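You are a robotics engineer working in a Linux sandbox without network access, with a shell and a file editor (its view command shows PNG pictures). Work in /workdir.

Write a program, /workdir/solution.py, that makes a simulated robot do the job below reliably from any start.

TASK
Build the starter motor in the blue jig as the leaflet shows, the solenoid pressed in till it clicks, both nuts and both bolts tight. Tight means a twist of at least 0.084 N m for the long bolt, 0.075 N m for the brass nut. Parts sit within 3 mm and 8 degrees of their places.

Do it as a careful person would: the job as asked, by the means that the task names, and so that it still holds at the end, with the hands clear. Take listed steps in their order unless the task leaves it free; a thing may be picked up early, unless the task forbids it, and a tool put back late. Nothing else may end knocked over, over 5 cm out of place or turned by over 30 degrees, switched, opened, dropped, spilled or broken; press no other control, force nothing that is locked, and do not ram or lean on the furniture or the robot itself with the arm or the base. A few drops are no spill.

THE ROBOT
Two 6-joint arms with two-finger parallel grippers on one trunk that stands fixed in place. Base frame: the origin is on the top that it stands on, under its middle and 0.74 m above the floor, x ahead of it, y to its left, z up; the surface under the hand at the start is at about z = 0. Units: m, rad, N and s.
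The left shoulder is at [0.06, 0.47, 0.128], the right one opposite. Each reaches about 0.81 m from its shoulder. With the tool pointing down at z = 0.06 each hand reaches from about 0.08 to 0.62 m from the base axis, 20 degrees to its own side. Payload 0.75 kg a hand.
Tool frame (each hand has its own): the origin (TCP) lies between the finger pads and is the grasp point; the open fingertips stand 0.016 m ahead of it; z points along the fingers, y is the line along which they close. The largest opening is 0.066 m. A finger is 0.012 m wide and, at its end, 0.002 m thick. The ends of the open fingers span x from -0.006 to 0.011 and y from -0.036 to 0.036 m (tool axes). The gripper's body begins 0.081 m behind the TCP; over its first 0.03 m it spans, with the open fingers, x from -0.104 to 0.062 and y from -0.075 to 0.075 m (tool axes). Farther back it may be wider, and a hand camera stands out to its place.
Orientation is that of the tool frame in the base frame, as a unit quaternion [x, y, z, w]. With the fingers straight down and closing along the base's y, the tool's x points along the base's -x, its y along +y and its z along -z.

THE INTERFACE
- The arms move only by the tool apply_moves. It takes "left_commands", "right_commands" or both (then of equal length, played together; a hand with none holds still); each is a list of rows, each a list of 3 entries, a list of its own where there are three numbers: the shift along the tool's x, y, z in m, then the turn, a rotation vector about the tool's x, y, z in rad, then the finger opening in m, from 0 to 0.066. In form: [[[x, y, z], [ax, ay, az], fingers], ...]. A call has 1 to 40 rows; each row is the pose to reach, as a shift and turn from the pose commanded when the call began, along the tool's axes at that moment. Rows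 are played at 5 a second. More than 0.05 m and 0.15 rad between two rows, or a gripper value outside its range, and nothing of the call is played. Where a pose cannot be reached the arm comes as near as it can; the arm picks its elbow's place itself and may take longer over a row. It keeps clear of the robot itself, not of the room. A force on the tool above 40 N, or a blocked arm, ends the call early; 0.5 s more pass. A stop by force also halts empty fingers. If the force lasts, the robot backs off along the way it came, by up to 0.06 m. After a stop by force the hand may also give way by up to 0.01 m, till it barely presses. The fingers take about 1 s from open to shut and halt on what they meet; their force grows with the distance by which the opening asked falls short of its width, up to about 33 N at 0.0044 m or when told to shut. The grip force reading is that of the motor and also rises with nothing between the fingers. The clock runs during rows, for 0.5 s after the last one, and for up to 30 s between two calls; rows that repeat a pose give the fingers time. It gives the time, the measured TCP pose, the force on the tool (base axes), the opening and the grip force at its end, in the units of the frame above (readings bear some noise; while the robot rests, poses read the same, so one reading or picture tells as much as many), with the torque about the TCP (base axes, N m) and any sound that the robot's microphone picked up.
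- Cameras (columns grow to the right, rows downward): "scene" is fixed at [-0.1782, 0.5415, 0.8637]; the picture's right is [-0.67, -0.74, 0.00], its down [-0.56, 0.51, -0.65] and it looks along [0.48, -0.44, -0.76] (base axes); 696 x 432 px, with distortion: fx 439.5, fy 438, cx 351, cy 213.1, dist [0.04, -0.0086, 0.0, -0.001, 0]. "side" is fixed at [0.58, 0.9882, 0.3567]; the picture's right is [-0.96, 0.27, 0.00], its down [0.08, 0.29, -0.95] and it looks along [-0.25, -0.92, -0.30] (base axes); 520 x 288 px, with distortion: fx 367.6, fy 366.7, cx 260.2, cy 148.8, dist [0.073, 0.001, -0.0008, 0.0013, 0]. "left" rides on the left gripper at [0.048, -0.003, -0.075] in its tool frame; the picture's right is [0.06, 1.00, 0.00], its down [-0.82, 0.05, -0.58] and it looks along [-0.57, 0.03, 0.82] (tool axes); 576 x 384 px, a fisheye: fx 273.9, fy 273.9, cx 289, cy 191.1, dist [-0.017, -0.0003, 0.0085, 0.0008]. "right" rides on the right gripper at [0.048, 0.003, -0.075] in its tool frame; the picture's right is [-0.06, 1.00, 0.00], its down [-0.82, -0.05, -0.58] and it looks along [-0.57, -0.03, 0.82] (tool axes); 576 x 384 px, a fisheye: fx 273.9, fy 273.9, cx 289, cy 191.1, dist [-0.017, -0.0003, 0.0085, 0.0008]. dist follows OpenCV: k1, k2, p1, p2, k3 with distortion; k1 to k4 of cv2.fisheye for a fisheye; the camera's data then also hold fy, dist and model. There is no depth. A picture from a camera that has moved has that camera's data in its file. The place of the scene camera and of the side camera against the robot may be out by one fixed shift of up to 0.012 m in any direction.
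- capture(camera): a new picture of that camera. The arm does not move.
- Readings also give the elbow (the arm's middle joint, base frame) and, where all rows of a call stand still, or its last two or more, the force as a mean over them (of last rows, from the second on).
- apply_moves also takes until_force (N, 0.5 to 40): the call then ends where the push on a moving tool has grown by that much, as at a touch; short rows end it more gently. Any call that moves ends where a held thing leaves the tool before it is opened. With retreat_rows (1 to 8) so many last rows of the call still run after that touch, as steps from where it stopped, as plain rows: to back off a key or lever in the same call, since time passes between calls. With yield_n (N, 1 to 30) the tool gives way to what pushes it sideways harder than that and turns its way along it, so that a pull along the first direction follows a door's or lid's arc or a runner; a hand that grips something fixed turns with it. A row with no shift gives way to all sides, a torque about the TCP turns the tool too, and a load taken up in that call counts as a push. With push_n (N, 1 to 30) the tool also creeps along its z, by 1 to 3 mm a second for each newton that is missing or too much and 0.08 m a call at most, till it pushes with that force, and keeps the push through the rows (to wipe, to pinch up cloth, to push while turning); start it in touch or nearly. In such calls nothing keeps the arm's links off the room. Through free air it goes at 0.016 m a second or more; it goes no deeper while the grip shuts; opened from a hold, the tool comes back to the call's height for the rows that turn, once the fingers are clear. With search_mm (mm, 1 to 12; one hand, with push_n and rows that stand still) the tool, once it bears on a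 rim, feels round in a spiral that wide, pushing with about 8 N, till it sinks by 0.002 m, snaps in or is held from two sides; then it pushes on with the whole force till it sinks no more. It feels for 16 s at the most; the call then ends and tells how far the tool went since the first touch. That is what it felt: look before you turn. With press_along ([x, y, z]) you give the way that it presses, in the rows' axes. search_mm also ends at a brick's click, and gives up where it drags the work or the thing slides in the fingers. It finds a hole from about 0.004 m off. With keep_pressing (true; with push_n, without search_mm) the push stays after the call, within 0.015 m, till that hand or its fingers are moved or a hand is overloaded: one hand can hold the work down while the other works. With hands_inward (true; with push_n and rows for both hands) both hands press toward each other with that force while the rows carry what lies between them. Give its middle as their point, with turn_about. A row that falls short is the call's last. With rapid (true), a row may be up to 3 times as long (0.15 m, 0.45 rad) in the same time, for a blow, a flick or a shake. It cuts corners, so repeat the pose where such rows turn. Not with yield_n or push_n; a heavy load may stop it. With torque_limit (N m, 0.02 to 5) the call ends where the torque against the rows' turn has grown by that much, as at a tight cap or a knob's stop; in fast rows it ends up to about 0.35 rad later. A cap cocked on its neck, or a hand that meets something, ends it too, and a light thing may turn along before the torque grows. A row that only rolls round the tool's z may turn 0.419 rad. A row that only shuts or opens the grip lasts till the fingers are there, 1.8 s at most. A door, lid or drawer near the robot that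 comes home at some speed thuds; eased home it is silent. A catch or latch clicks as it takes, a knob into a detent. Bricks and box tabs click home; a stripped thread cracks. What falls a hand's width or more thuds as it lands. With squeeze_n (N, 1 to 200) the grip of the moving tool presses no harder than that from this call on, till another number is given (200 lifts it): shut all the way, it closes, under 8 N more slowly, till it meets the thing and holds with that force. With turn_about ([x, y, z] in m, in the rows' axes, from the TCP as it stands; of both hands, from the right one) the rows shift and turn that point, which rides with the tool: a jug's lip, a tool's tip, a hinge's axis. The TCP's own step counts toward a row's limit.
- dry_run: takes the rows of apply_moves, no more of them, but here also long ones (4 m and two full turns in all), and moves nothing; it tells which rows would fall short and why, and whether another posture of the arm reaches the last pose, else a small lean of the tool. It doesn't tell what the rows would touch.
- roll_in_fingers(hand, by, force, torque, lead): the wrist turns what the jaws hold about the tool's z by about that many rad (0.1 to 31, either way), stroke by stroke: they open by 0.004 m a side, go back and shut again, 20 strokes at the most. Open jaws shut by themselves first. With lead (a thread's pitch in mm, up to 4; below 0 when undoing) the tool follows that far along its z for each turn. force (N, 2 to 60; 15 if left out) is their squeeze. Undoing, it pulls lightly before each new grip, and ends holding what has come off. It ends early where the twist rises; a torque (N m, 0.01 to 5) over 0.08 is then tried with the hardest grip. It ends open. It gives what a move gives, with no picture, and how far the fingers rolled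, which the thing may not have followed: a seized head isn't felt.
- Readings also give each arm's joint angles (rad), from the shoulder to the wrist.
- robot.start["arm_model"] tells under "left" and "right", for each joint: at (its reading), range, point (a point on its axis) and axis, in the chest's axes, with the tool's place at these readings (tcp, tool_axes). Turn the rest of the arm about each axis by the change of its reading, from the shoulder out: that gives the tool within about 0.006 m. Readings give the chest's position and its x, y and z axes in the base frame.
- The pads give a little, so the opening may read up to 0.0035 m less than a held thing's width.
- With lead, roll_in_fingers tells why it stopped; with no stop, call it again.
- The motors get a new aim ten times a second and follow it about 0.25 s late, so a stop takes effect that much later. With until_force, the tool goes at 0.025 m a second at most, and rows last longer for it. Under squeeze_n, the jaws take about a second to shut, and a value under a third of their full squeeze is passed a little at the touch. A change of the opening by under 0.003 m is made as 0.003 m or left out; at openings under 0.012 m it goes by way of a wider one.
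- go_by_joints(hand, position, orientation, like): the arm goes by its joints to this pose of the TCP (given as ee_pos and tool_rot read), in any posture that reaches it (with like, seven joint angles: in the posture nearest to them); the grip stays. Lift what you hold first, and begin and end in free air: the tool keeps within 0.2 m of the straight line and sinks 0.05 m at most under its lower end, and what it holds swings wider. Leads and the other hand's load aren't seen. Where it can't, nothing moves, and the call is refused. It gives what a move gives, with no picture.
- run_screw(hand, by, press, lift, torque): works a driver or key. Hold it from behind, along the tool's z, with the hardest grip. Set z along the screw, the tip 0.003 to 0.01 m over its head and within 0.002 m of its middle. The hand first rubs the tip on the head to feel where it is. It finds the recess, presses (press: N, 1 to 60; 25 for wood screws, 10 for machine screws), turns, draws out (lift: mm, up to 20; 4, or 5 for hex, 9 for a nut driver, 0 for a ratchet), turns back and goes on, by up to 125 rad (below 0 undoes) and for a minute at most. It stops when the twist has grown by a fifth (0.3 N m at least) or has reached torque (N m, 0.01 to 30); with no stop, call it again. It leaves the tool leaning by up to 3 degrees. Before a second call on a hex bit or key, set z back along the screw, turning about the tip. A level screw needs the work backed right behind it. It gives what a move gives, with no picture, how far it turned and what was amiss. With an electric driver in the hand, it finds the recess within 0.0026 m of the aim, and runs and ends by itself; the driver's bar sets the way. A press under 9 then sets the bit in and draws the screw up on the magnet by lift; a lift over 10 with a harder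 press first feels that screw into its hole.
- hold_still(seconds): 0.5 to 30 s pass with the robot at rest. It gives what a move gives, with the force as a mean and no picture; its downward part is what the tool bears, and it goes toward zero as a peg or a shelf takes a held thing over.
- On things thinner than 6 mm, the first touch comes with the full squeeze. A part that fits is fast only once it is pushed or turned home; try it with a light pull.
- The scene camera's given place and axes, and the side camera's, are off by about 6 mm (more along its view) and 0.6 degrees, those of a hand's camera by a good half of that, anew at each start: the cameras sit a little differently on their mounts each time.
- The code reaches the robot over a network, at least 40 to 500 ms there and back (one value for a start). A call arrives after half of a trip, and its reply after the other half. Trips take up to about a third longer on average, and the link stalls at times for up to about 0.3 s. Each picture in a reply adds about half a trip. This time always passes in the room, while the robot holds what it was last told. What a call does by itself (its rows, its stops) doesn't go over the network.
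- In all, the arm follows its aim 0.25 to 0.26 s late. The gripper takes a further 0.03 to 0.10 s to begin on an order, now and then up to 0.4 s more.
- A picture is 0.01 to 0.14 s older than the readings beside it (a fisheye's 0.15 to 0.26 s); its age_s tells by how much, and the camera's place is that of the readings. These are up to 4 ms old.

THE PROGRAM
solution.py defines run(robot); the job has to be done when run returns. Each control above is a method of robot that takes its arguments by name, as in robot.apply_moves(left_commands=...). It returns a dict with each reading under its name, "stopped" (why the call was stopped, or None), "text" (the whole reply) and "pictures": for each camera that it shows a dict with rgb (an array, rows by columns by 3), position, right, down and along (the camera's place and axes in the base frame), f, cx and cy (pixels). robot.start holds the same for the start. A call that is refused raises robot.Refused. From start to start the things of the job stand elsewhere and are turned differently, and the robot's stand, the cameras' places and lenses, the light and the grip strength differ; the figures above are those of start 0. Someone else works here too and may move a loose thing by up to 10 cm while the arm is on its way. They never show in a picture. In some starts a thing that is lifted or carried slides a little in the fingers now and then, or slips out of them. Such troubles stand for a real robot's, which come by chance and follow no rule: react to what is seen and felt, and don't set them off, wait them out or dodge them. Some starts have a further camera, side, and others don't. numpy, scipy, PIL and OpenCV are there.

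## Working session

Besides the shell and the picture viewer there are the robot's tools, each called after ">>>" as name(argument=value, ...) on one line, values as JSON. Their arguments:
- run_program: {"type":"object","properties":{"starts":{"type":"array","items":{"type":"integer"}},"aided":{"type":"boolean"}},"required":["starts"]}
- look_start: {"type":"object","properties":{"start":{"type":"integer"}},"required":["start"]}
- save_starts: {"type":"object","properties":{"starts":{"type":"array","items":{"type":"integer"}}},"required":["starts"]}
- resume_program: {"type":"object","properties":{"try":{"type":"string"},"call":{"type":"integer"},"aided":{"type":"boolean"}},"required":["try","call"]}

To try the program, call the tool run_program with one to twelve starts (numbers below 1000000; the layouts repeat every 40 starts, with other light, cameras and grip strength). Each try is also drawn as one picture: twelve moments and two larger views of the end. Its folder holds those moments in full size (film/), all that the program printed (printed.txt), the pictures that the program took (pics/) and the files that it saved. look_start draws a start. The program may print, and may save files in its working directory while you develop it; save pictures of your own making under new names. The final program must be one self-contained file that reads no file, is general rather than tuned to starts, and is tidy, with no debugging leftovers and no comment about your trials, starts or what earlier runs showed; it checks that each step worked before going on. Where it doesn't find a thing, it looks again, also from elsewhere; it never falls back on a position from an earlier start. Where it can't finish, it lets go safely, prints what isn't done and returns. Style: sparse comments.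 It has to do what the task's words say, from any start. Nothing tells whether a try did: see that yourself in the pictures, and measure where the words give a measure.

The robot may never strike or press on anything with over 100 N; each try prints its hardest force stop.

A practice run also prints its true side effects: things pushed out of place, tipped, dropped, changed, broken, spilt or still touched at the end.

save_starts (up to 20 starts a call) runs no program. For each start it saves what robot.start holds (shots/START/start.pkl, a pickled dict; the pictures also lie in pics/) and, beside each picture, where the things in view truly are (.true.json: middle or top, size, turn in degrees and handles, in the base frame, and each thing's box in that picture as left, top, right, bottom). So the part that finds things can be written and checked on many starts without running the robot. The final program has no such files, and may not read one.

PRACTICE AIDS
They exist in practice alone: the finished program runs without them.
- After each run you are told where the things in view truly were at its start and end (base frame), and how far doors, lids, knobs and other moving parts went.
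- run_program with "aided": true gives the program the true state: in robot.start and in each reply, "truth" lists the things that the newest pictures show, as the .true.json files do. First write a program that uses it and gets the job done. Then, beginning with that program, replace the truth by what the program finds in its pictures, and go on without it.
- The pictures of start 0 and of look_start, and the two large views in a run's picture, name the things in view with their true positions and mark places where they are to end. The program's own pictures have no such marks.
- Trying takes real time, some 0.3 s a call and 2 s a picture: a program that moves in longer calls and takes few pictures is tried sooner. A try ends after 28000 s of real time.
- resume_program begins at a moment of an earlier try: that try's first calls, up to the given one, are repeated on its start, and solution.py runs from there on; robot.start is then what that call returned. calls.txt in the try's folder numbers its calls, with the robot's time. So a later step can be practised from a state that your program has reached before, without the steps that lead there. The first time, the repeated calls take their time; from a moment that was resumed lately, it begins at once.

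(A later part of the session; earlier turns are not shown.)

```bash
cd /workdir; cat src/h_plan.py src/l_job.py
```

```text
# ---------------------------------------------------------------- choosing grasps

BACK, HOVER = 0.055, 0.018
AZIMUTHS = np.arange(0, 360, 15)
TILTS = (0, 10, 20, 30, 40, 50, 60, 75, 90)
PICKING = ((0, 0.02, 0), (0, 0.012, 0.2), (0, 0.007, 0.6), (0.002, 0.012, 1.0), (0.002, 0.007, 1.4), (0.005, 0.012, 1.8))


class Pinch:
    """A band of a part (mm), from where the fingertips end, to close on along its y turned by one of these angles."""

    def __init__(self, end, back, width, at=(0, 0), angles=AZIMUTHS, tilt=90, cost=0.0):
        self.end, self.length, self.width = shift(*np.r_[at, end] * MM) @ ry(np.pi * (back < end)), abs(back - end) * MM, width * MM
        self.angles, self.tilt, self.cost, self.flips = angles, tilt, cost, (0, np.pi) if any(at) else (0,)

    def tool(self, tilt, flip):
        along = np.clip(self.length / 2, 0.003, 0.008)
        height = along * np.cos(tilt) + PAD_HALF * abs(np.sin(tilt))
        return self.end @ shift(z=height) @ rz(flip) @ ry(tilt) @ DOWN @ shift(-PAD, 0, along - TIP)


class Part:
    def __init__(self, weight, pinches, keyed=False, stands=True):
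        self.weight, self.keyed, self.stands = weight, keyed, stands
        kinds = [(pinch, tilt, flip) for pinch in pinches for flip in pinch.flips
                 for tilt in sorted({*TILTS, *np.negative(TILTS)}) if abs(tilt) <= pinch.tilt]
        self.pinches = [kind[0] for kind in kinds]
        self.picking = [way for way in PICKING if way[0] < pinches[0].length - 0.0035]
        self.tools = spin(2, AZIMUTHS * DEG)[:, None] @ [pinch.tool(tilt * DEG, flip) for pinch, tilt, flip in kinds]
        self.widths = np.tile([pinch.width for pinch in self.pinches], (len(AZIMUTHS), 1))
        self.merit = np.array([np.where(np.isin(AZIMUTHS, pinch.angles), -pinch.cost - abs(tilt) / 50, -np.inf)
                               for pinch, tilt, _ in kinds]).T


SIXTHS, ASKEW = range(0, 360, 60), range(15, 360, 30)
PARTS = {
    'nose': Part(3, [Pinch(55, 66.6, 18.3, (0, 39.6), [270], 50), Pinch(55, 66.6, 6.1, (0, 33.5), range(45, 136, 15), 50, 0.3),
                     Pinch(11, 0, 49.4, tilt=50)], keyed=True),
    'pinion': Part(2, [Pinch(63, 76, 25.8), Pinch(42, 56, 39.2, cost=0.5), Pinch(50, 36, 39.2, tilt=60)]),
    'ring': Part(0.5, [Pinch(14, 25, 60, tilt=60), Pinch(11, 0, 60, tilt=60)]),
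    'carrier': Part(1, [Pinch(67.7, 76, 32.1, (-7.6, 0), [90, 210, 330], 50), Pinch(56, 65, 43.8, cost=0.5), Pinch(42, 26, 11, tilt=60)],
                    stands=False),
    'planet': Part(0.2, [Pinch(4, 12, 18, tilt=60)]),
    'bearing': Part(0.3, [Pinch(3, 10.5, 21, tilt=40)]),
    'armature': Part(4, [Pinch(91, 107, 27.8), Pinch(52, 70, 44.4, cost=0.5)], stands=False),
    'barrel': Part(5.7, [Pinch(73, 90, 2.5, (0, 31.3), tilt=50)]),
    'plunger': Part(1.3, [Pinch(29, 44, 21.8)]),
    'solenoid': Part(6, [Pinch(47, 63, 53), Pinch(38, 54, 53, cost=0.1)], keyed=True),
    'brushes': Part(0.5, [Pinch(3, 11.6, 55.6, angles=[45, 135, 225, 315], tilt=50)], keyed=True),
    'cover': Part(0.7, [Pinch(27, 37.5, 20.2, tilt=50)], keyed=True),
    'nut': Part(0.1, [Pinch(3, 9, 12.8, angles=SIXTHS, tilt=50), Pinch(3, 9, 12.8, angles=ASKEW, tilt=50, cost=0.5),
                      Pinch(5, -1, 16.6, tilt=50)]),
    'bolt': Part(0.2, [Pinch(127.5, 134, 10.4, angles=SIXTHS, tilt=50), Pinch(127.5, 134, 10.4, angles=ASKEW, tilt=50, cost=0.5)],
                 stands=False),
}


LIFT = 0.03
REGRASP = 1.5
ANCHORS = [(0.19, 0), *[(x, side * y) for x, y in ((0.2, 0.16), (0.36, 0.2), (0.32, 0.34), (0.46, 0.1), (0.48, 0.33))
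                        for side in (1, -1)]]


class Seat:
    """Where a part goes, in mm on another one: the heights at which to line it up, and how far it may slide home alone."""

    def __init__(self, name, on, place, gates, drop=0, slop=2.5, through=None, hides=()):
        self.name, self.place, self.gates = name, np.array(place) * MM, np.array(gates) * MM
        self.slop, self.hides, self.names = slop * MM, hides, (on, through or on)
        self.ways = [(height * MM, 0.006, height / 12) for height in np.linspace(0, drop, drop // 3 + 1)]
        self.on = self.socket = self.thing = self.screwing = None
        self.yaw, self.catches = 0.0, 0

    def find_in(self, room):
        self.on, self.socket = (room.named(name)[0] for name in self.names)

    def at(self, height):
        """The part's pose at this height over the seat; high up, it is in line with the ear that it has to enter."""
        T = upright(self.on.T) @ pose(self.place)
        if self.socket is not self.on:
            share = np.clip((height - 0.045) / 0.055, 0, 1)
            T = T @ between(EZ, unit(apply(inv(T), self.ear) * (share, share, 1)))
        return T @ shift(z=height) @ rz(self.yaw)

    @property
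    def ear(self):
        return apply(self.socket.T, (*self.place[:2], 0.015))


def reachable(arm, tools, rise, load=0.0):
    """How easily the arm reaches these tool poses and those behind and above them: 0 at best, -inf if not at all."""
    q = arm.solve(np.array([tools, tools @ shift(z=-BACK), shift(z=rise) @ tools]))
    reach, strain = slack(q).min(0), np.maximum(moment(q[0], load) - arm.ease, 0)
    ease = np.minimum(reach / 0.25 - 1, 0) - 0.5 * strain ** 2
    return np.where((reach > 0.03) & (np.abs(q - q[0]).max((0, -1)) < 0.9), ease, -np.inf)


def rate(room, arm, tools, widths, rise, ways, skip=(), wanted=True, least=0.0003, load=0.0):
    """Rates tool poses, each with the best of the (height, spare opening, cost) ways that leave the hand room."""
    score = np.where(wanted, reachable(arm, tools, rise, load), -np.inf)
    roomy, chosen = np.full(score.shape, -np.inf), np.zeros((*score.shape, 2))
    for height, spare, cost in ways:
        for width in np.unique(widths):
            k = np.isfinite(score) & (widths == width) & (roomy < -cost)
            if k.any():
                free = np.full(k.sum(), 0.004)
                for back in (0, 0.015, 0.035, BACK):
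                    live = free > least
                    if live.any():
                        q = arm.solve(shift(z=height) @ tools[k][live] @ shift(z=-back))
                        free[live] = np.minimum(free[live], room.clearance(
                            arm, q, min(width + spare, OPEN), 0.004, skip, np.zeros((0, 4)), load=False))
                merit = np.where(free > least, free / 0.004 - 1 - cost, -np.inf)
                chosen[k] = np.where((merit > roomy[k])[:, None], (height, spare), chosen[k])
                roomy[k] = np.maximum(roomy[k], merit)
    return score + roomy, chosen


def has_room(room, arm, tool, width, ways):
    return np.isfinite(rate(room, arm, tool[None], np.array([width]), 0.01, ways, least=-0.001)[0][0])


def swing(thing, T, tools):
    """The cost of the part's weight turning it about the fingers' closing line."""
    lever = apply(T, thing.shape.centre) - (tools @ (PAD, 0, 0.01, 1))[..., :3]
    return (PARTS[thing.name].weight * (np.cross(lever, EZ) * tools[..., :3, 1]).sum(-1) / 0.06) ** 2


def roll_of(q):
    return q[..., 5] - q[..., 0]


def free_spots(room, thing, attitude):
    """Places on the bench with room for the part in this attitude, from one side to the other."""
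    radius = np.linalg.norm(apply(attitude, thing.shape.skin)[:, :2], axis=1).max()
    grid = np.stack(np.meshgrid(np.arange(0.14, 0.6, 0.01), np.arange(-0.45, 0.46, 0.01)), -1).reshape(-1, 2)
    taken = np.concatenate([apply(t.T, t.shape.skin[:400])[:, :2] for t in room.things if t is not thing])
    free = np.minimum(cKDTree(taken).query(grid)[0],
                      (np.linalg.norm(grid[:, None] - room.posts[:, :2], axis=-1) - room.posts[:, 3]).min(1)) - radius
    merit = np.where(free > 0.015, np.minimum(free, 0.07), -1) - 0.35 * np.linalg.norm(grid - np.array(ANCHORS)[:, None], axis=-1)
    return thinned(grid[merit.argmax(1)], 0.05)


class Plan:
    """The ways to bring a part to its seat: at once, or by setting it down to take it anew."""

    def __init__(self, room, thing, seat):
        self.room, self.thing, self.seat, self.part = room, thing, seat, PARTS[thing.name]
        for arm in room.arms:
            arm.forget()
        seat.yaw, self.lift = 0.0, room.lift(thing)
        self.seats = np.array([rate(room, arm, seat.at(0) @ self.part.tools, self.part.widths, seat.gates[0] + HOVER, seat.ways,
                                    [thing], np.isfinite(self.part.merit) | (not self.part.keyed), load=0.8 * self.part.weight)[0]
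                               for arm in room.arms])
        self.seat_rolls = np.array([roll_of(arm.solve(seat.at(0) @ self.part.tools)) for arm in room.arms])
        self.rests, self.up = None, next((-arm.grip[2, :3] for arm in room.arms if arm.held is thing), thing.T[2, :3])

    def grasps(self, T, lift=LIFT, wanted=True, least=0.0003):
        """Rates every grasp of both arms for the part at this pose."""
        part, was = self.part, self.thing.T
        self.thing.T, held = T, [arm.held for arm in self.room.arms]
        for arm in self.room.arms:
            arm.held = None
        scores, ways = zip(*(rate(self.room, arm, T @ part.tools, part.widths, lift, part.picking,
                                  wanted=np.isfinite(part.merit) & wanted, least=least, load=part.weight) for arm in self.room.arms))
        for arm, thing in zip(self.room.arms, held):
            arm.held = thing
        self.thing.T = was
        return np.array(scores) - swing(self.thing, T, T @ part.tools), np.array(ways)

    def straight_in(self, T):
        """Rates every grasp for the way from this pose to the seat."""
        rolls = np.array([roll_of(arm.solve(T @ self.part.tools)) for arm in self.room.arms])
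        if self.part.keyed:
            return self.part.merit + self.seats - 0.04 * (rolls - self.seat_rolls) ** 2
        return self.part.merit + (self.seats[:, None] - 0.04 * (rolls[:, :, None] - self.seat_rolls[:, None]) ** 2).max(2)

    def lay_out(self):
        """Lists poses in which to set the part down, and rates grasps there by reach alone."""
        thing, part, shape = self.thing, self.part, self.thing.shape
        attitudes = [shape.resting(EZ)] * part.stands
        for up in (self.up, unit(self.up * [1, 1, 0] + 1e-3 * EX)):
            rest = shape.resting(up)
            if 1 < lean_of(rest) < 2.4 and len(attitudes) == part.stands:
                attitudes.append(rest)
        self.rests, tables = [], []
        for rest in attitudes:
            tools = rest @ part.tools
            lowest = np.array([[(hand_points(width + 0.012)[0] @ T[2, :3]).min() + T[2, 3] for T, width in zip(*row)]
                               for row in zip(tools, part.widths)])
            k = np.isfinite(part.merit) & (lowest > -0.003) & (tools[..., 2, 3] - HAND * tools[..., 2, 2] > LINK_RADIUS)
            for spot in free_spots(self.room, thing, rest):
                for yaw in np.arange(12) * np.pi / 6:
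                    T, table = shift(*spot) @ rz(yaw), np.full((2, *k.shape), -np.inf, 'f4')
                    table[:, k] = [reachable(arm, T @ tools[k], LIFT, part.weight) for arm in self.room.arms] - swing(thing, rest, tools[k])
                    self.rests.append(T @ rest)
                    tables.append(table)
        self.rests, self.tables = np.array(self.rests), np.array(tables)
        self.checked = np.zeros(len(tables), bool)
        self.last_leg = np.array([(table + self.straight_in(T)).max() for T, table in zip(self.rests, tables)])

    def best_rest(self, arrival):
        """The best pose to set the part down in, given the rating of the way to each; with its rating."""
        if self.rests is None:
            self.lay_out()
        for _ in range(40):
            onward = (self.tables + self.last_leg[:, None, None, None]).max(0) + self.part.merit - REGRASP
            score = arrival() + np.maximum(self.last_leg, (self.tables + onward).max((1, 2, 3))) - REGRASP
            n = score.argmax()
            if self.checked[n] or not np.isfinite(score[n]):
                return n, score[n]
            self.tables[n], self.checked[n] = self.grasps(self.rests[n], LIFT, np.isfinite(self.tables[n]).any(0))[0], True
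            self.last_leg[n] = (self.tables[n] + self.straight_in(self.rests[n])).max()
        score = np.where(self.checked, score, -np.inf)
        return score.argmax(), score.max()

    def pick(self, failed):
        """The arm, the grasp, its (height, spare opening), and whether it leads straight to the seat."""
        picks, ways = self.grasps(self.thing.T, self.lift)
        if not np.isfinite(picks).any():
            picks, ways = self.grasps(self.thing.T, self.lift, least=-0.002)
        turns = self.part.tools[..., :3, :3]
        for arm, k in failed:
            picks[self.room.arms.index(arm)] -= 0.1 + 0.7 * np.exp(4 * ((turns * turns[k]).sum((-1, -2)) - 3))
        if self.up[2] < -0.7:
            slanted = picks.max(0) - 9 * (turns[..., 2, 2] > 0.8)
            self.up = unit(turns[np.unravel_index(slanted.argmax(), slanted.shape)][:, 2] * [-1, -1, 0] + 1e-3 * EX)
        score, direct = picks + self.straight_in(self.thing.T), True
        if score.max() < -REGRASP - 1 and np.isfinite(picks).any():
            n, worth = self.best_rest(lambda: (self.tables + picks + self.part.merit).max((1, 2, 3)))
            if worth > score.max():
                score, direct = picks + self.part.merit + self.tables[n], False
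        if not np.isfinite(score.max()):
            self.thing.lost = True
            raise Trouble(f'no grasp was found for the {self.thing.name}')
        side, *k = np.unravel_index(score.argmax(), score.shape)
        log('plan', self.room.arms[side].name, k, direct, score.max(), self.part.merit[tuple(k)], ways[side][tuple(k)] / MM)
        return self.room.arms[side], tuple(k), ways[side][tuple(k)], direct

    def reach_with(self, arm, goals, rise, ways):
        """Rates these poses of the held part for the grip that the arm has on it."""
        tools = goals @ inv(arm.grip)
        score, chosen = rate(self.room, arm, tools, np.full(len(goals), arm.width), rise, ways, load=0.8 * arm.load)
        return score - 0.04 * (roll_of(arm.solve(tools)) - roll_of(arm.q)) ** 2, chosen

    def way_in(self, arm):
        """Turns the seat to suit the present grip; gives the (height, spare opening) to let go at, if it can be reached."""
        seat = self.seat
        seat.yaw = 0.0
        yaws = np.zeros(1) if self.part.keyed else np.arange(48) * np.pi / 24
        score, ways = self.reach_with(arm, seat.at(0) @ spin(2, yaws), seat.gates[0] + HOVER, seat.ways)
        log('insert', score.max(), ways[score.argmax()] / MM)
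        seat.yaw = yaws[score.argmax()]
        return tuple(ways[score.argmax()]) if np.isfinite(score.max()) else None

    def goal_on_bench(self, arm):
        """Where to set the held part down, and how; if it can't be brought to rest, it is lowered as it is held."""
        if self.rests is None:
            self.lay_out()
        ways = [(0, 0.012, 0), (0, 0.006, 0.3), (0.004, 0.006, 1.5)]
        goals, (arrival, chosen) = self.rests, self.reach_with(arm, self.rests, LIFT, ways)
        n, worth = self.best_rest(lambda: arrival)
        if not np.isfinite(arrival).any():
            shape, held = self.thing.shape, pose(axes=arm.part[:3, :3])
            held[:3, 3] = -np.r_[apply(held, shape.middle)[:2], apply(held, shape.skin)[:, 2].min()]
            goals = np.concatenate([shift(*spot) @ spin(2, AZIMUTHS * DEG) @ held for spot in free_spots(self.room, self.thing, held)])
            arrival, chosen = self.reach_with(arm, goals, LIFT, [*ways, (0.01, 0.006, 3), (0.02, 0.006, 5)])
        n = n if np.isfinite(worth) else arrival.argmax()
        log('rest', worth, tw(goals[n]), arrival[n], self.checked.sum())
        if not np.isfinite(arrival[n]):
            raise Trouble(f'no place was found to set the {self.thing.name} down')
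        return goals[n], chosen[n]


# ---------------------------------------------------------------- the job

def seats():
    """The leaflet's steps."""
    return [
        Seat('nose', 'jig', (0, 0, 42.9), [19]),
        Seat('pinion', 'nose', (0, 0, -22.8), [97], drop=24),
        Seat('ring', 'nose', (0, 0, 55.6), [17], hides=['pinion']),
        Seat('carrier', 'nose', (0, 0, -1.1), [88, 66], drop=24),
        *[Seat('planet', 'carrier', (*pin, 64.7), [21], drop=9) for pin in PLANET_PINS],
        Seat('bearing', 'nose', (0, 0, 77.6), [9], slop=1.5, hides=['carrier', 'planet']),
        Seat('armature', 'nose', (0, 0, 63.6), [31]),
        Seat('barrel', 'nose', (0, 0, 67.6), [122, 26], hides=['ring', 'bearing']),
        Seat('plunger', 'nose', (*SIDE_BORE, 41.2), [31], drop=12),
        Seat('solenoid', 'nose', (*SIDE_BORE, 62), [31, 11], hides=['plunger']),
        Seat('brushes', 'nose', (0, 0, 157.6), [36, 20]),
        Seat('nut', 'solenoid', (*STUDS[0], 89.8), [14], drop=9),
        Seat('nut', 'solenoid', (*STUDS[1], 87), [16.8], drop=9),
        Seat('cover', 'nose', (0, 0, 157.4), [33, 15], hides=['armature']),
        *[Seat('bolt', 'nose', (*ear, 63.9), [123, 45, 7], slop=2.2, through='cover') for ear in EARS]]


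class Job:
    def __init__(self, robot):
        self.room, self.todo, self.placing = Room(robot), [], None
        self.fitter = Fitter(self.room)
        *parts, one, other = seats()
        self.catch = next(seat for seat in parts if seat.name == 'solenoid')
        for seat in parts:
            after = {'solenoid': ['click'], 'nut': ['tighten']}.get(seat.name, [])
            self.todo += [(action, seat) for action in ['place', *after]]
        self.todo += [('place', one), ('place', other), ('snug', other), ('tighten', one), ('tighten', other)]

    def work(self):
        if not self.room.things:
            survey(self.room, ['rack', 'pad', 'stand', *(seat.name for seat in seats())])
        while self.todo:
            action, seat = self.todo[0]
            checkpoint(self, action + ' ' + seat.name)
            getattr(self, action)(seat)
            self.todo.pop(0)
            self.mend()

    def mend(self):
        """Presses the solenoid in again if it was heard to pop out."""
        if not self.room.latched and ('click', self.catch) not in self.todo:
            self.click(self.catch)

    def loose(self, seat):
        """The part to take next; it is looked for if it has got lost, and elsewhere if it can't be taken where it seems to be."""
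        things = [t for t in self.room.named(seat.name) if not t.seated]
        thing = min(things, key=lambda t: (not t.lost, norm(t.middle - seat.on.middle)))
        thing.tries += 1
        shunned = [thing.middle] * (thing.tries == 5)
        thing.lost |= bool(shunned)
        if thing.lost and norm((thing.middle - seat.at(0)[:3, 3])[:2]) < 0.04:
            self.fitter.look_into(thing, seat)
        for way, spots in zip(WAYS_OF_LOOKING, (shunned, [])):
            if thing.lost:
                search(self.room, thing, way, spots)
        return thing

    def carry(self, thing, seat, failed):
        """Takes a part to its seat or, where it has to be taken anew for that, to a free spot on the bench."""
        fitter, arm = self.fitter, self.room.holder
        if arm:
            fitter.withdraw(arm)
            plan, direct = Plan(self.room, thing, seat), True
        else:
            examine(self.room, thing)
            plan = Plan(self.room, thing, seat)
            arm, k, way, direct = plan.pick(failed)
            failed.append((arm, k))
            fitter.take(arm, thing, plan.part.tools[k], plan.part.widths[k], *way)
        for _ in range(2 * direct):
            arm.forget()
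            if way := plan.way_in(arm):
                try:
                    fitter.insert(arm, seat, *way)
                    fitter.inspect(thing, seat)
                    return
                except Trouble as trouble:
                    log('TROUBLE in insert', trouble)
                    if not arm.held:
                        raise
                    fitter.withdraw(arm)
        fitter.set_down(arm, Plan(self.room, thing, seat) if direct else plan)
        thing.examined = not direct
        failed.clear()

    def place(self, seat):
        seat.find_in(self.room)
        if seat is self.catch:
            self.room.sounds.clear()
        self.placing, failed, reason = seat, [], "it didn't stay there"
        for _ in range(12):
            try:
                thing = self.room.holder.held if self.room.holder else self.loose(seat)
                if thing.lost:
                    reason = "it wasn't found"
                    break
                if not thing.seated:
                    self.carry(thing, seat, failed)
                if thing.seated:
                    seat.thing, seat.screwing = thing, None
                    for other in self.room.things:
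                        other.covered |= other.name in seat.hides
                    return
            except Trouble as trouble:
                reason = trouble
                log('TROUBLE', trouble)
                dev_trouble(self)
            if seat.catches > 45:
                break
        raise Trouble(f"the {seat.name} couldn't be put in its place: {reason}")

    def click(self, seat):
        for attempt in range(5):
            if self.room.latched:
                seat.thing.T = shift(z=seat.at(-0.0012)[2, 3] - seat.thing.T[2, 3]) @ seat.thing.T
                return
            if attempt and not self.fitter.look_into(seat.thing, seat):
                self.place(seat)
            with contextlib.suppress(Trouble):
                self.fitter.click_in(seat.thing, seat.on)
        if not self.room.latched:
            raise Trouble("the solenoid didn't click")

    def snug(self, seat):
        """Leaves a bolt just short of home, so that the cover stays level while the other one is tightened."""
        self.tighten(seat, 0.0018)

    def tighten(self, seat, short=0.0):
        """Runs a screw home; one that is gone, or whose thread hasn't caught, is put on anew."""
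        reason = "it didn't come tight"
        for _ in range(16):
            screwing = seat.screwing = seat.screwing or Screwing(self.fitter, seat)
            try:
                if screwing.run(short):
                    return
            except Trouble as trouble:
                reason = trouble
                log('TROUBLE', trouble)
                dev_trouble(self)
            if screwing.misses > 4 or screwing.left <= -ENGAGED:
                if screwing.misses <= 4 and screwing.higher < 0.003:
                    break
                seat.thing.seated, seat.thing.lost, seat.thing.T = False, True, seat.at(0)
                self.place(seat)
        raise Trouble(f"a {seat.name} didn't run home: {reason}")

    def clear_away(self):
        """Sets down what is still held and takes both hands away."""
        for _ in range(2):
            with contextlib.suppress(Trouble):
                if arm := self.room.holder:
                    self.fitter.withdraw(arm)
                    self.fitter.set_down(arm, Plan(self.room, arm.held, self.placing))
        for arm in self.room.arms:
            with contextlib.suppress(Trouble):
                if arm.held:
                    self.fitter.lower(arm, lambda z, T=arm.part: shift(z=z - T[2, 3]) @ T, 0)
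                    self.fitter.let_go(arm, 0.01)
                self.room.rise(arm)
            with contextlib.suppress(Trouble):
                self.room.park(arm)


def run(robot):
    job = Job(robot)
    try:
        job.work()
        print('The starter motor is built.')
    except Trouble as trouble:
        print(f'Stopped: {trouble}. Not done:', ', '.join(f'{action} {seat.name}' for action, seat in job.todo))
    finally:
        job.clear_away()
```

```bash
cd /workdir; cat src/e_arm.py src/f_room.py
```

```text
# ---------------------------------------------------------------- arms

ELBOW, FOREARM, HAND = np.array([0.0596, 0, 0.3]), 0.3, 0.1997
JOINT_AXES = (2, 1, 1, 2, 1, 2)
JOINT_LOW = np.array([-2.9, -1.5, 0.45, -2.3, 0.25, -2.98])
JOINT_HIGH = np.array([2.9, 1.18, 2.9, 2.3, 2.14, 2.98])
STIFFNESS = np.array([43, 200, 210, 10, 37, 10.0])
PLAY = np.array([1.8, 9, 5.8, 2, 3.6, 1.5]) * MM
DOWN = np.diag([-1.0, 1, -1, 1])
OPEN = 0.066


class Trouble(Exception):
    """A step didn't go as planned."""


def spin(axis, angles):
    T = np.tile(np.eye(4), np.shape(angles) + (1, 1))
    a, b = (axis + 1) % 3, (axis + 2) % 3
    T[..., a, a] = T[..., b, b] = np.cos(angles)
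    T[..., b, a] = np.sin(angles)
    T[..., a, b] = -T[..., b, a]
    return T


def links(base, q):
    """The frame after each joint; the last is the tool's."""
    frames, T = [], base
    for j, axis in enumerate(JOINT_AXES):
        T = T @ pose({2: ELBOW, 3: FOREARM * EZ, 5: HAND * EZ}.get(j, 0)) @ spin(axis, q[..., j])
        frames.append(T)
    return frames


def joints_for(T):
    """Joint angles for tool poses in the shoulder's frame; a pose out of reach gives a straight elbow."""
    x, y, z = np.moveaxis(T[..., :3, 3] - HAND * T[..., :3, 2], -1, 0)
    upper, bend, span = norm(ELBOW), np.arctan2(ELBOW[0], ELBOW[2]), np.sqrt(x * x + y * y + z * z)
    a = np.arccos(np.clip((upper ** 2 + span ** 2 - FOREARM ** 2) / (2 * upper * span), -1, 1))
    b = np.arccos(np.clip((span ** 2 - upper ** 2 - FOREARM ** 2) / (2 * upper * FOREARM), -1, 1))
    waist, shoulder, elbow = np.arctan2(y, x), np.arctan2(np.hypot(x, y), z) - a - bend, b + bend
    M = spin(1, -shoulder - elbow) @ spin(2, -waist) @ T
    return np.stack([waist, shoulder, elbow, np.arctan2(M[..., 1, 2], M[..., 0, 2]),
                     np.arccos(np.clip(M[..., 2, 2], -1, 1)), np.arctan2(M[..., 2, 1], -M[..., 2, 0])], -1)


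def slack(q):
    """How far joint angles are from their nearest limit."""
    return np.minimum(q - JOINT_LOW, JOINT_HIGH - q).min(-1)


def moment(q, load):
    """The torque that the arm's own weight and a load put on the shoulder."""
    shoulder, forearm = q[..., 1], q[..., 1] + q[..., 2]
    elbow = ELBOW[0] * np.cos(shoulder) + ELBOW[2] * np.sin(shoulder)
    wrist = elbow + FOREARM * np.sin(forearm)
    hand = np.sin(forearm) * np.cos(q[..., 4]) + np.cos(forearm) * np.cos(q[..., 3]) * np.sin(q[..., 4])
    return 8 * elbow + 8.2 * wrist + (3.8 + load) * (wrist + HAND * hand)


def jacobian(frames):
    """Twist of the tool, in its own frame, per turn of each joint."""
    back = inv(frames[-1])
    return np.array([adjoint(back @ T)[:, 3 + axis] for T, axis in zip(frames, JOINT_AXES)]).T


def steps_between(poses):
    moves = np.linalg.norm(np.diff(poses[:, :3, 3], axis=0), axis=1)
    cosines = (np.einsum('nij,nij->n', poses[1:, :3, :3], poses[:-1, :3, :3]) - 1) / 2
    return moves, np.arccos(np.clip(cosines, -1, 1))


class Arm:
    """One arm. Poses are true ones: the readings, corrected by what the cameras have shown."""

    def __init__(self, robot, name, sounds):
        self.robot, self.name, self.side, self.sounds = robot, name, 1 if name == 'left' else -1, sounds
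        self.shoulder = pose(np.add(robot.start['chest position'], (0.06, 0.47 * self.side, 0)))
        self.base = self.fitted = self.shoulder
        self.zero, self.tip = np.zeros(6), np.eye(4)
        self.read(robot.start)
        self.aim, self.aimed, self.opening = self.reading, self.q, OPEN
        self.mount = inv(self.reading) @ Picture(robot.start['pictures'][name]).given
        self.sag, self.play, self.doubt = np.array([0, -9, -7, 0, -3, 0]) * MM, PLAY.copy(), 3.0
        self.adrift, self.sighted, self.pressing, self.ease = True, None, False, 9.2
        self.held, self.grip, self.width, self.held_gap, self.load = None, None, 0.0, 0.0, 0.0

    def read(self, reply):
        def get(key):
            return np.array(reply[f'{self.name}_{key}'], float)

        self.reading = pose(get('ee_pos'), Rotation.from_quat(get('tool_rot')).as_matrix())
        q = get('joint angles')[[0, 1, 3, 4, 5, 6]] * np.where(np.array(JOINT_AXES) == 2, -self.side, 1)
        frames = links(self.shoulder, q)
        self.q = q + np.linalg.pinv(jacobian(frames)[:3], 0.05) @ (inv(frames[-1]) @ self.reading)[:3, 3]
        self.gap, self.force, self.torque = float(get('finger_gap')), get('wrist_force'), get('torque')
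        self.squeeze = float(get('grip_force'))

    def frames(self, q):
        frames = links(self.base, q + self.zero)
        return frames[:-1] + [frames[-1] @ self.tip]

    @property
    def tool(self):
        return self.frames(self.q)[-1]

    def solve(self, T):
        return joints_for(inv(self.base) @ T @ inv(self.tip)) - self.zero

    def correct(self, tool):
        """Takes this as the tool's true pose, for moves nearby."""
        self.base, self.sighted = twist(untwist(tool @ inv(self.tool) @ self.base)), self.q

    def forget(self):
        self.base, self.sighted = self.fitted, None

    def hold(self, thing, grip, width, weight):
        self.held, self.grip, self.width, self.held_gap = thing, grip, width, self.gap
        self.load, self.doubt, thing.tries = weight, self.doubt + 1, 0

    def release(self):
        thing = self.held
        thing.T = self.part
        self.held, self.load = None, 0.0
        return thing

    @property
    def part(self):
        """The pose of the held part."""
        return self.tool @ self.grip

    @property
    def foot(self):
        return self.part[:3, 3]

    def line(self, T, step=0.012):
        """Joint angles along the straight line from the tool to T."""
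        start = self.tool
        move = untwist(inv(start) @ T)
        n = int(max(norm(move[:3]) / step, norm(move[3:]) / (step * 8))) + 1
        path = self.solve(np.array([start @ twist(move * (i + 1) / n) for i in range(n)]))
        if slack(path).min() < -0.06 or np.abs(np.diff(np.r_[[self.q], path], axis=0)).max() > 0.6:
            raise Trouble(f"the {self.name} arm can't reach along that line")
        return path

    def give(self, q, force, ahead=0.0):
        """How far the joints' aims must lead for the tool to exert this force, so far ahead of its origin."""
        frames = self.frames(q)
        frames[-1] = frames[-1] @ shift(z=ahead)
        return jacobian(frames)[:3].T @ (force @ frames[-1][:3, :3]) / STIFFNESS

    def _paced(self, path, speed):
        """One set of joint angles per row, at this speed, slowing toward the end."""
        path = np.r_[[self.q], path]
        fine = np.concatenate([np.linspace(a, b, int(np.abs(b - a).max() / 0.02) + 1, endpoint=False)
                               for a, b in zip(path, path[1:])] + [path[-1:]])
        moves, turns = steps_between(links(self.shoulder, fine)[-1])
        rows = np.r_[0, np.cumsum(np.max([moves / (0.2 * speed), turns / min(0.135, 3 * speed),
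                                          np.abs(np.diff(fine, axis=0)).max(1) / min(0.2, 0.04 + 0.75 * speed)], 0) + 1e-9)]
        marks = np.linspace(0, rows[-1], int(rows[-1]) + 2)
        if rows[-1] > 0.5:
            marks = np.r_[marks[:-1], marks[-1] - marks[1] * np.array([0.45, 0.12, 0])]
        return np.array([np.interp(marks, rows, column) for column in fine.T]).T

    def follow(self, path, speed=0.2, free=True):
        """Plays a joint path, leading each joint by its friction; in free air, learns from how it ends."""
        points = self._paced(np.array(path), speed)
        ways, way = [], np.zeros(6)
        for i, step in enumerate(np.diff(points, axis=0)):
            ahead = points[min(i + 6, len(points) - 1)] - points[i]
            way = np.where((np.abs(ahead) > 0.0004) & (ahead * step > 0), np.sign(step), way)
            ways.append(way)
        borne = np.linspace(self.give(points[0], self.load * EZ), self.give(points[-1], self.load * EZ), len(ways))
        idle = np.clip((self.aimed - self.q - self.sag - borne[0]) / self.play, -0.6, 0.6)
        ways = np.array(ways)
        aims = points[1:] + self.sag + borne + self.play * np.where(ways == 0, idle, ways)
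        whole = self._send(aims)
        self.doubt += 0.03 + min(1.0, 2 * np.abs(points[-1] - points[0]).max() ** 2)
        if whole and free:
            way = way * (np.abs(points[-1] - points[max(0, len(points) - 7)]) > 0.0004)
            surprise = np.clip(self.aimed - self.q - self.sag - borne[-1] - self.play * way, -0.03, 0.03) * (way != 0)
            gain = self.doubt / (self.doubt + 1)
            self.sag, self.doubt = self.sag + gain * surprise, gain
            far = np.abs(points[-1] - points[0]) > 0.008
            self.play = np.clip(self.play + 0.06 * (1 - gain) * surprise * way * far, 0.6 * PLAY, 1.5 * PLAY)
        return whole

    def _send(self, aims, **limits):
        aims = np.r_[[self.aimed], aims]
        moves, turns = steps_between(links(self.shoulder, aims)[-1])
        parts = np.maximum(moves / 0.046, turns / 0.14).astype(int) + 1
        aims = np.concatenate([np.linspace(a, b, n + 1)[1:] for a, b, n in zip(aims, aims[1:], parts)])
        for batch in np.array_split(aims, -(-len(aims) // 40)):
            poses = links(self.shoulder, batch)[-1]
            rows = [[xi[:3].tolist(), xi[3:].tolist(), self.opening] for xi in map(untwist, inv(self.aim) @ poses)]
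            reply = self.call('apply_moves', **{f'{self.name}_commands': rows}, **limits)
            self.aim, self.aimed = poses[-1], batch[-1]
            if reply['stopped'] or 'short' in reply['text']:
                self.lose_aim()
                return False
        return True

    def call(self, control, **arguments):
        try:
            reply = getattr(self.robot, control)(**arguments)
        except self.robot.Refused as refusal:
            raise Trouble(f'a move was refused: {refusal}') from None
        self.read(reply)
        self.sounds += re.findall(r'\b(snap|click|pop)\b', reply['text'])
        if self.held and (self.gap < max(self.held_gap - 0.004, 0.0008) or 'left the tool' in reply['text']):
            thing = self.release()
            thing.lost = True
            self.lose_aim()
            raise Trouble(f'the {thing.name} slipped out of the fingers')
        return reply

    def lose_aim(self, aimed=None):
        """After a stop the motors keep their lead, but their aims are known only roughly."""
        self.aimed = self.q + self.sag + self.give(self.q, self.load * EZ) if aimed is None else aimed
        self.aim, self.adrift, self.doubt = links(self.shoulder, self.aimed)[-1], True, self.doubt + 1

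    def find_aim(self):
        """In free air, makes the robot's commanded pose a known one again."""
        if self.adrift:
            self.aimed = np.clip(self.aimed, JOINT_LOW, JOINT_HIGH)
            aim = links(self.shoulder, self.aimed)[-1]
            self.call('go_by_joints', hand=self.name, position=aim[:3, 3].tolist(),
                      orientation=Rotation.from_matrix(aim[:3, :3]).as_quat().tolist(),
                      like=np.insert(self.aimed * np.where(np.array(JOINT_AXES) == 2, -self.side, 1), 2, 0).tolist())
            self.aim, self.adrift = aim, False

    def go(self, T, speed=0.1, within=None, free=True):
        """Moves the tool straight to T and corrects it to come within that distance, unless something is in its way."""
        sag, whole, last = self.sag, self.follow(self.line(T), speed, free), np.inf
        for _ in range(5 if within else 0):
            miss = norm(untwist(inv(self.tool) @ T) * [1, 1, 1, 0.04, 0.04, 0.04])
            if miss < within or not whole:
                break
            if miss > max(0.005, 0.85 * last):
                self.sag = sag
                return False
            whole, last = self.follow(self.line(T), 0.03), miss
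        return whole

    def hover(self, T, within=0.0007):
        """Brings the held part to a pose nearby."""
        lever = 0.09 if self.held.name == 'bolt' else 0.04
        for _ in range(4):
            if norm(untwist(inv(T) @ self.part) * [1, 1, 0.5, lever, lever, 0.02]) > within:
                self.go(T @ inv(self.grip), 0.03)

    def press(self, q, force):
        """Makes the fingertips, which rest on something in this posture, bear straight down with this force."""
        aim = np.clip(q + self.sag - self.give(q, force * EZ, 0.016), JOINT_LOW, JOINT_HIGH)
        self._send(np.linspace(self.aimed, aim, 7)[[1, 2, 3, 4, 5, 6, 6, 6]])
        self.pressing = force > 0

    def roll(self, to, step, limit):
        """Turns the last joint alone to this angle, or till the torque has grown by the limit; tells why it stopped early."""
        angles = np.linspace(0, to - self.aimed[5], int(abs(to - self.aimed[5]) / step) + 2)[1:41].tolist()
        rows = [[[0, 0, 0], [0, 0, angle], self.opening] for angle in angles]
        stopped = self.call('apply_moves', **{f'{self.name}_commands': rows}, torque_limit=limit)['stopped'] or ''
        self.aim, self.aimed = self.aim @ rz(angles[-1]), self.aimed + angles[-1] * np.eye(6)[5]
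        if stopped:
            self.lose_aim(np.r_[self.aimed[:5], self.q[5]])
            if 'torque' not in stopped and 'left the tool' not in stopped:
                raise Trouble(f'the {self.name} wrist was stopped')
        return stopped

    def relax(self, opening, **limits):
        """Moves the fingers while the joints' aims go to where friction holds the arm best."""
        self.opening = min(opening, OPEN)
        self._send((self.q + self.sag)[None], **limits)

    def set_fingers(self, opening, **limits):
        self.opening = min(opening, OPEN)
        self._send(self.aimed[None], **limits)

    def picture(self):
        return Picture(self.robot.capture(camera=self.name)['pictures'][self.name])


# ---------------------------------------------------------------- the room and routes through it

POSTS = np.array([(0, 0, 0.03, 0.065), *[(-0.17 * z, 0, z, 0.045) for z in np.arange(0.09, 0.7, 0.05)],
                  *[(0.06, y, z, r) for y in (-0.47, 0.47) for z, r in ((-0.13, 0.175), (0.05, 0.085), (0.11, 0.08))]])
HAND_BALLS = np.array([(0, 0, -0.01, 0.04), (0, 0.03, -0.05, 0.04), (0, -0.03, -0.05, 0.04), (0, 0.05, -0.095, 0.04),
                       (0, -0.05, -0.095, 0.04), (0.04, 0, -0.085, 0.035), (-0.065, 0, -0.125, 0.06),
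                       (0, 0, -0.14, 0.05), (0, 0, -0.2, 0.055)])
UPPER_ARM = np.array([(0, 0, 0.19), (0, 0, 0.25), (0, 0, 0.3)])
LOWER_ARM = np.array([(0, 0, z) for z in np.linspace(0, 0.3, 7)])
LINK_RADIUS = 0.06
PAD, PAD_HALF, TIP = 0.0014, 0.007, 0.0178


class Thing:
    def __init__(self, name, T, lost=False):
        self.name, self.shape, self.T, self.lost = name, shape_of(name), T, lost
        self.seated = self.covered = self.examined = False
        self.tries = 0

    @property
    def middle(self):
        return apply(self.T, self.shape.middle)


def thinned(points, size):
    return points[np.unique(np.floor(points / size), axis=0, return_index=True)[1]]


@functools.cache
def finger_points():
    shape = shape_of('fingerp')
    points = np.r_[shape.points, shape.skin]
    tip = points[:, 2] > -0.008
    pad = [(x, y, z) for x in np.linspace(PAD - PAD_HALF, PAD + PAD_HALF, 5) for y in (0, 0.003) for z in TIP - np.arange(3) * 0.0035]
    return np.r_[pad, thinned(points[tip], 0.0035), thinned(points[~tip], 0.009)]


def hand_points(gap):
    """Points on the hand in the tool's axes, each with the room that it needs."""
    finger, palm = finger_points() + gap / 2 * EY, shape_of('palm').skin
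    return np.r_[finger, finger * [1, -1, 1], palm], np.r_[np.zeros(2 * len(finger)), np.full(len(palm), 0.006)]


def link_points(frames):
    return np.concatenate([apply(frames[1], UPPER_ARM), apply(frames[2], LOWER_ARM)], -2)


class Room:
    """Both arms and all that is known to stand around them."""

    def __init__(self, robot):
        self.robot, self.things, self.sounds = robot, [], []
        self.arms = [Arm(robot, name, self.sounds) for name in ('left', 'right')]
        self.floor, self.wall = 0.155, np.array([1, 0, 0, 0.68])
        self.posts, self.errors, self.rng = POSTS, np.zeros(42), np.random.default_rng(0)

    @property
    def latched(self):
        """Whether a catch was heard to take, and not to pop out since."""
        return bool(self.sounds) and self.sounds[-1] != 'pop'

    @property
    def holder(self):
        return next((arm for arm in self.arms if arm.held), None)

    def other(self, arm):
        return self.arms[arm is self.arms[0]]

    def named(self, name):
        return [t for t in self.things if t.name == name]

    def learn(self, views):
        """Fits the joints' zeros, both ends of each arm and the trunk's place to the true tool poses of these views."""
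        prior = np.repeat([0.012, 0.035, 0.003, 0.003, 0.003, 0.004] * 2, 3)
        prior = np.r_[prior, 0.02, 0.02, 0.001, 0.001, 0.001, 0.05] ** -2
        for arm in self.arms:
            arm.forget()
        for _ in range(3):
            H, b = np.diag(prior), -prior * self.errors
            for view in views:
                arm, A = view.arm, np.zeros((6, 42))
                frames, first = arm.frames(view.q), 18 * self.arms.index(arm)
                back = inv(frames[-1])
                A[:, first:first + 18] = np.c_[jacobian(frames), adjoint(back @ arm.base), np.eye(6)]
                A[:, 36:], miss = adjoint(back), untwist(back @ view.tool.T)
                weight = np.linalg.inv(view.tool.spread + np.diag([0.0007] * 3 + [0.003] * 3) ** 2)
                weight /= max(1, miss @ weight @ miss / 30) ** 0.5
                H, b = H + A.T @ weight @ A, b + A.T @ weight @ miss
            self.errors += np.linalg.solve(H, b)
            trunk = twist(self.errors[36:])
            for arm, x in zip(self.arms, self.errors[:36].reshape(2, 18)):
                arm.base = arm.fitted = trunk @ arm.shoulder @ twist(x[6:12])
                arm.zero, arm.tip = x[:6].copy(), twist(x[12:])
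        self.posts = np.c_[apply(trunk, POSTS[:, :3]), POSTS[:, 3]]

    def balls(self, arm, q):
        """The arm at q, with what it holds, as rows of x, y, z and radius."""
        frames = arm.frames(q)
        joints = link_points(frames)
        balls = [np.c_[joints, np.full(len(joints), LINK_RADIUS)],
                 np.c_[apply(frames[-1], HAND_BALLS[:, :3]), HAND_BALLS[:, 3]]]
        if arm.held:
            balls.append([[*apply(frames[-1] @ arm.grip, arm.held.shape.middle), arm.held.shape.radius]])
        return np.concatenate(balls)

    def clearance(self, arm, q, gap, most=0.02, skip=(), balls=None, load=True):
        """The free room around the arm in each of the postures q, up to most."""
        frames = arm.frames(np.atleast_2d(q))
        points, radii = hand_points(gap)
        if arm.held and load:
            skin = apply(arm.grip, thinned(arm.held.shape.skin, 0.008))
            points, radii = np.r_[points, skin], np.r_[radii, np.zeros(len(skin))]
        points = np.concatenate([apply(frames[-1], points), link_points(frames)], 1).astype('f4')
        radii = np.r_[radii, np.full(points.shape[1] - len(radii), LINK_RADIUS)].astype('f4')
        free = np.minimum(np.minimum(points[..., 2] - self.floor, self.wall[3] - points @ self.wall[:3]) - radii, most).min(1)
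        other = self.other(arm)
        balls = np.r_[self.posts, self.balls(other, other.q) if balls is None else balls]
        coarse = np.concatenate([apply(frames[-1], HAND_BALLS[:, :3]), link_points(frames)], 1)
        sizes = np.r_[HAND_BALLS[:, 3], np.full(coarse.shape[1] - len(HAND_BALLS), LINK_RADIUS)]
        near = np.linalg.norm(coarse[:, :, None] - balls[:, :3], axis=-1) - sizes[:, None] - balls[:, 3]
        for ball in np.flatnonzero(near.min((0, 1)) < most + 0.1):
            k = np.flatnonzero(near[..., ball].min(1) < most + 0.1)
            away = np.linalg.norm(points[k] - balls[ball, :3].astype('f4'), axis=-1) - radii - balls[ball, 3]
            free[k] = np.minimum(free[k], away.min(1))
        low, high = points.min(1) - LINK_RADIUS - most, points.max(1) + LINK_RADIUS + most
        for thing in self.things:
            shape, middle = thing.shape, thing.middle
            k = np.flatnonzero(((middle + shape.radius > low) & (middle - shape.radius < high)).all(1) & (free > -0.004))
            if thing is arm.held or thing in skip or thing.covered or thing.lost or not len(k):
                continue
            local = apply(inv(thing.T).astype('f4'), points[k])
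            rough = np.maximum(shape.low.astype('f4') - local, local - shape.high.astype('f4')).max(-1) - radii
            i, j = np.nonzero(rough < free[k, None])
            if len(i):
                np.minimum.at(free, k[i], shape.distance(local[i, j], most + radii[j].max()) - radii[j])
        return free

    def lift(self, thing):
        """How far a thing has to rise to come out of whatever it stands in."""
        near = [t for t in self.things if t is not thing and not t.lost and norm(t.middle - thing.middle) < 0.2]
        skin = apply(thing.T, thinned(thing.shape.skin, 0.004))
        for rise in np.arange(0.02, 0.14, 0.005):
            if all(t.shape.distance(apply(inv(t.T), skin + rise * EZ), 0.005).min() > 0.004 for t in near):
                break
        return rise + 0.01

    def route(self, arm, goal, level, margin=0.02):
        """A joint path to the goal that keeps clear of everything; if level, the tool keeps its slant."""
        gap, ends = max(arm.gap, arm.opening) if not arm.held else arm.gap, np.array([arm.q, goal])
        tight = self.clearance(arm, ends, gap, margin)
        tools = arm.frames(ends)[-1]

        def levelled(q):
            if not level:
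                return q
            T = arm.frames(q)[-1]
            up = T[:, :3, :3] @ tools[1, 2, :3]
            T[:, :3, :3] = Rotation.from_rotvec(unit(np.cross(up, EZ)) * np.arccos(np.clip(up[:, 2:], -1, 1))).as_matrix() @ T[:, :3, :3]
            return np.clip(arm.solve(T), JOINT_LOW + 0.02, JOINT_HIGH - 0.02)

        def passes(q):
            T = arm.frames(q)[-1]
            away = np.linalg.norm(T[:, None, :3, 3] - tools[:, :3, 3], axis=-1)
            need = np.minimum((np.minimum(0.7 * tight, tight - 0.002) + 0.2 * away).min(1), margin - 1e-4)
            return (self.clearance(arm, q, gap, margin) >= need) & ((T[:, 2, :3] @ tools[1, 2, :3] > 0.99) | (not level))

        def leg(a, b):
            """The postures from a to b, or None if that way isn't free."""
            q = levelled(np.linspace(a, b, int(np.abs((b - a) * [1, 1, 1, 0.5, 0.5, 0.3]).max() / 0.03) + 2))
            smooth = np.abs(np.diff(np.r_[[a], q, [b]], axis=0)).max() < 0.4
            return q if smooth and (len(q) < 8 or passes(q[2::4]).all()) and passes(q).all() else None

        nodes, known = ends, {(0, 1): leg(*ends)}
        if known[0, 1] is not None:
            return np.r_[known[0, 1], [goal]]
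        for spread in (0.3, 0.6, 1.0, 1.0):
            share = np.clip(self.rng.uniform(-0.3, 1.3, (60, 1)), 0, 1)
            fresh = ends[0] + share * (ends[1] - ends[0]) + self.rng.normal(0, spread, (60, 6)) * [0.3, 0.3, 0.4, 0.3, 0.4, 0.3]
            fresh[:, 1] -= spread * self.rng.uniform(0, 0.7, 60)
            exits = [arm.solve(shift(z=up) @ T @ shift(z=-back)) for T in tools
                     for up, back in ((0, 0.06 * spread), (0.1 * spread, 0.1 * spread), (0.15 * spread, 0))]
            fresh = levelled(np.clip(np.r_[fresh, exits], JOINT_LOW + 0.05, JOINT_HIGH - 0.05))
            nodes = np.r_[nodes, fresh[passes(fresh)]]
            cost = np.linalg.norm((nodes[:, None] - nodes) * [1, 1, 1, 0.5, 0.5, 0.3], axis=-1) ** 1.1 + 0.05
            for _ in range(60):
                for (i, j), way in known.items():
                    cost[i, j] = cost[j, i] = 0 if way is None else cost[i, j]
                before = dijkstra(cost, indices=0, return_predecessors=True)[1]
                if before[1] < 0:
                    break
                path = [1]
                while path[0]:
                    path.insert(0, before[path[0]])
                for pair in zip(path, path[1:]):
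                    if pair not in known:
                        known[pair] = leg(*nodes[list(pair)])
                    if known[pair] is None:
                        break
                else:
                    return np.concatenate([known[pair] for pair in zip(path, path[1:])] + [[goal]])
        if level:
            return self.route(arm, goal, False, margin)
        raise Trouble(f'no free way for the {arm.name} arm')

    def travel(self, arm, goal, first=True):
        """Takes the arm to a posture, once more and slowly if it is stopped; if it comes first, the other one makes way."""
        other, speed = self.other(arm), 0.22 / (1 + arm.load / 8)
        for stops, pace in enumerate((speed, speed / 3, speed / 3, None)):
            if np.abs(goal - arm.q).max() < (0.08 if stops else 0.01):
                return
            if arm.adrift and self.clearance(arm, arm.q, arm.gap, 0.01)[0] > 0.008:
                with contextlib.suppress(Trouble):
                    arm.find_aim()
            if not pace or stops == 2 and not self.draw_in(arm):
                raise Trouble(f'the {arm.name} arm was stopped on its way')
            level = bool(arm.held) and arm.tool[2, :3] @ arm.frames(goal)[-1][2, :3] > 0.985
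            try:
                path = self.route(arm, goal, level)
            except Trouble:
                if not first or other.pressing:
                    raise
                self.park(other, False)
                path = self.route(arm, goal, level)
            if all(arm.follow(piece, pace) for piece in np.array_split(path, 2 if arm.held and len(path) > 12 else 1)):
                return

    def draw_in(self, arm):
        """Helps a shoulder that is too weak for its reach: the wrist bends in first. Tells whether the arm then rose."""
        strain = moment(arm.q, arm.load)
        for elbow in (0.1, 0.25, 0.45) if strain > 9 else ():
            bent = np.clip(arm.q + (0, 0, -elbow, 0, 0.9, 0), JOINT_LOW + 0.03, JOINT_HIGH - 0.03)
            path = np.r_[np.linspace(arm.q, bent, 12)[1:], np.linspace(bent, bent - (0, 0.35, 0, 0, 0, 0), 8)[1:]]
            if self.clearance(arm, path, arm.gap, 0.005).min() > 0.003:
                arm.ease = min(arm.ease, strain - 2)
                log('draw in', strain, elbow)
                return arm.follow(path, 0.07)
        return False

    def visit(self, arm, postures, balls=None):
        """Brings the open hand to the first of these postures that has room; tells whether it could."""
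        batches = np.array_split(postures, len(postures) // 25 + 1)
        free = (q[self.clearance(arm, q, OPEN, 0.03, balls=balls) > 0.025] for q in batches if len(q))
        for q in itertools.islice((q[0] for q in free if len(q)), 4):
            with contextlib.suppress(Trouble):
                self.travel(arm, q, balls is None)
                return True
        return False

    def rise(self, arm):
        """Lifts a low hand straight up or back, where it has room for that."""
        for T in (shift(z=0.1) @ arm.tool, shift(z=0.05) @ arm.tool @ shift(z=-0.05), arm.tool @ shift(z=-0.06)):
            with contextlib.suppress(Trouble):
                if arm.tool[2, 3] > 0.18 or self.clearance(arm, arm.line(T)[1:], arm.gap, 0.005).min() > 0.002 and arm.go(T):
                    return

    def park(self, arm, first=True):
        self.travel(arm, np.array([-0.2 * arm.side, -0.45, 1.9, 0, 1.3, 0]), first)

    def make_way(self, arm, postures):
        """Parks the other arm if it stands near any of these postures."""
        other = self.other(arm)
        theirs, mine = self.balls(other, other.q), np.concatenate([self.balls(arm, q) for q in postures])
        apart = np.linalg.norm(mine[:, None, :3] - theirs[:, :3], axis=-1) - mine[:, 3:] - theirs[:, 3]
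        if apart.min() < 0.03 and not other.pressing:
            self.park(other, False)
```

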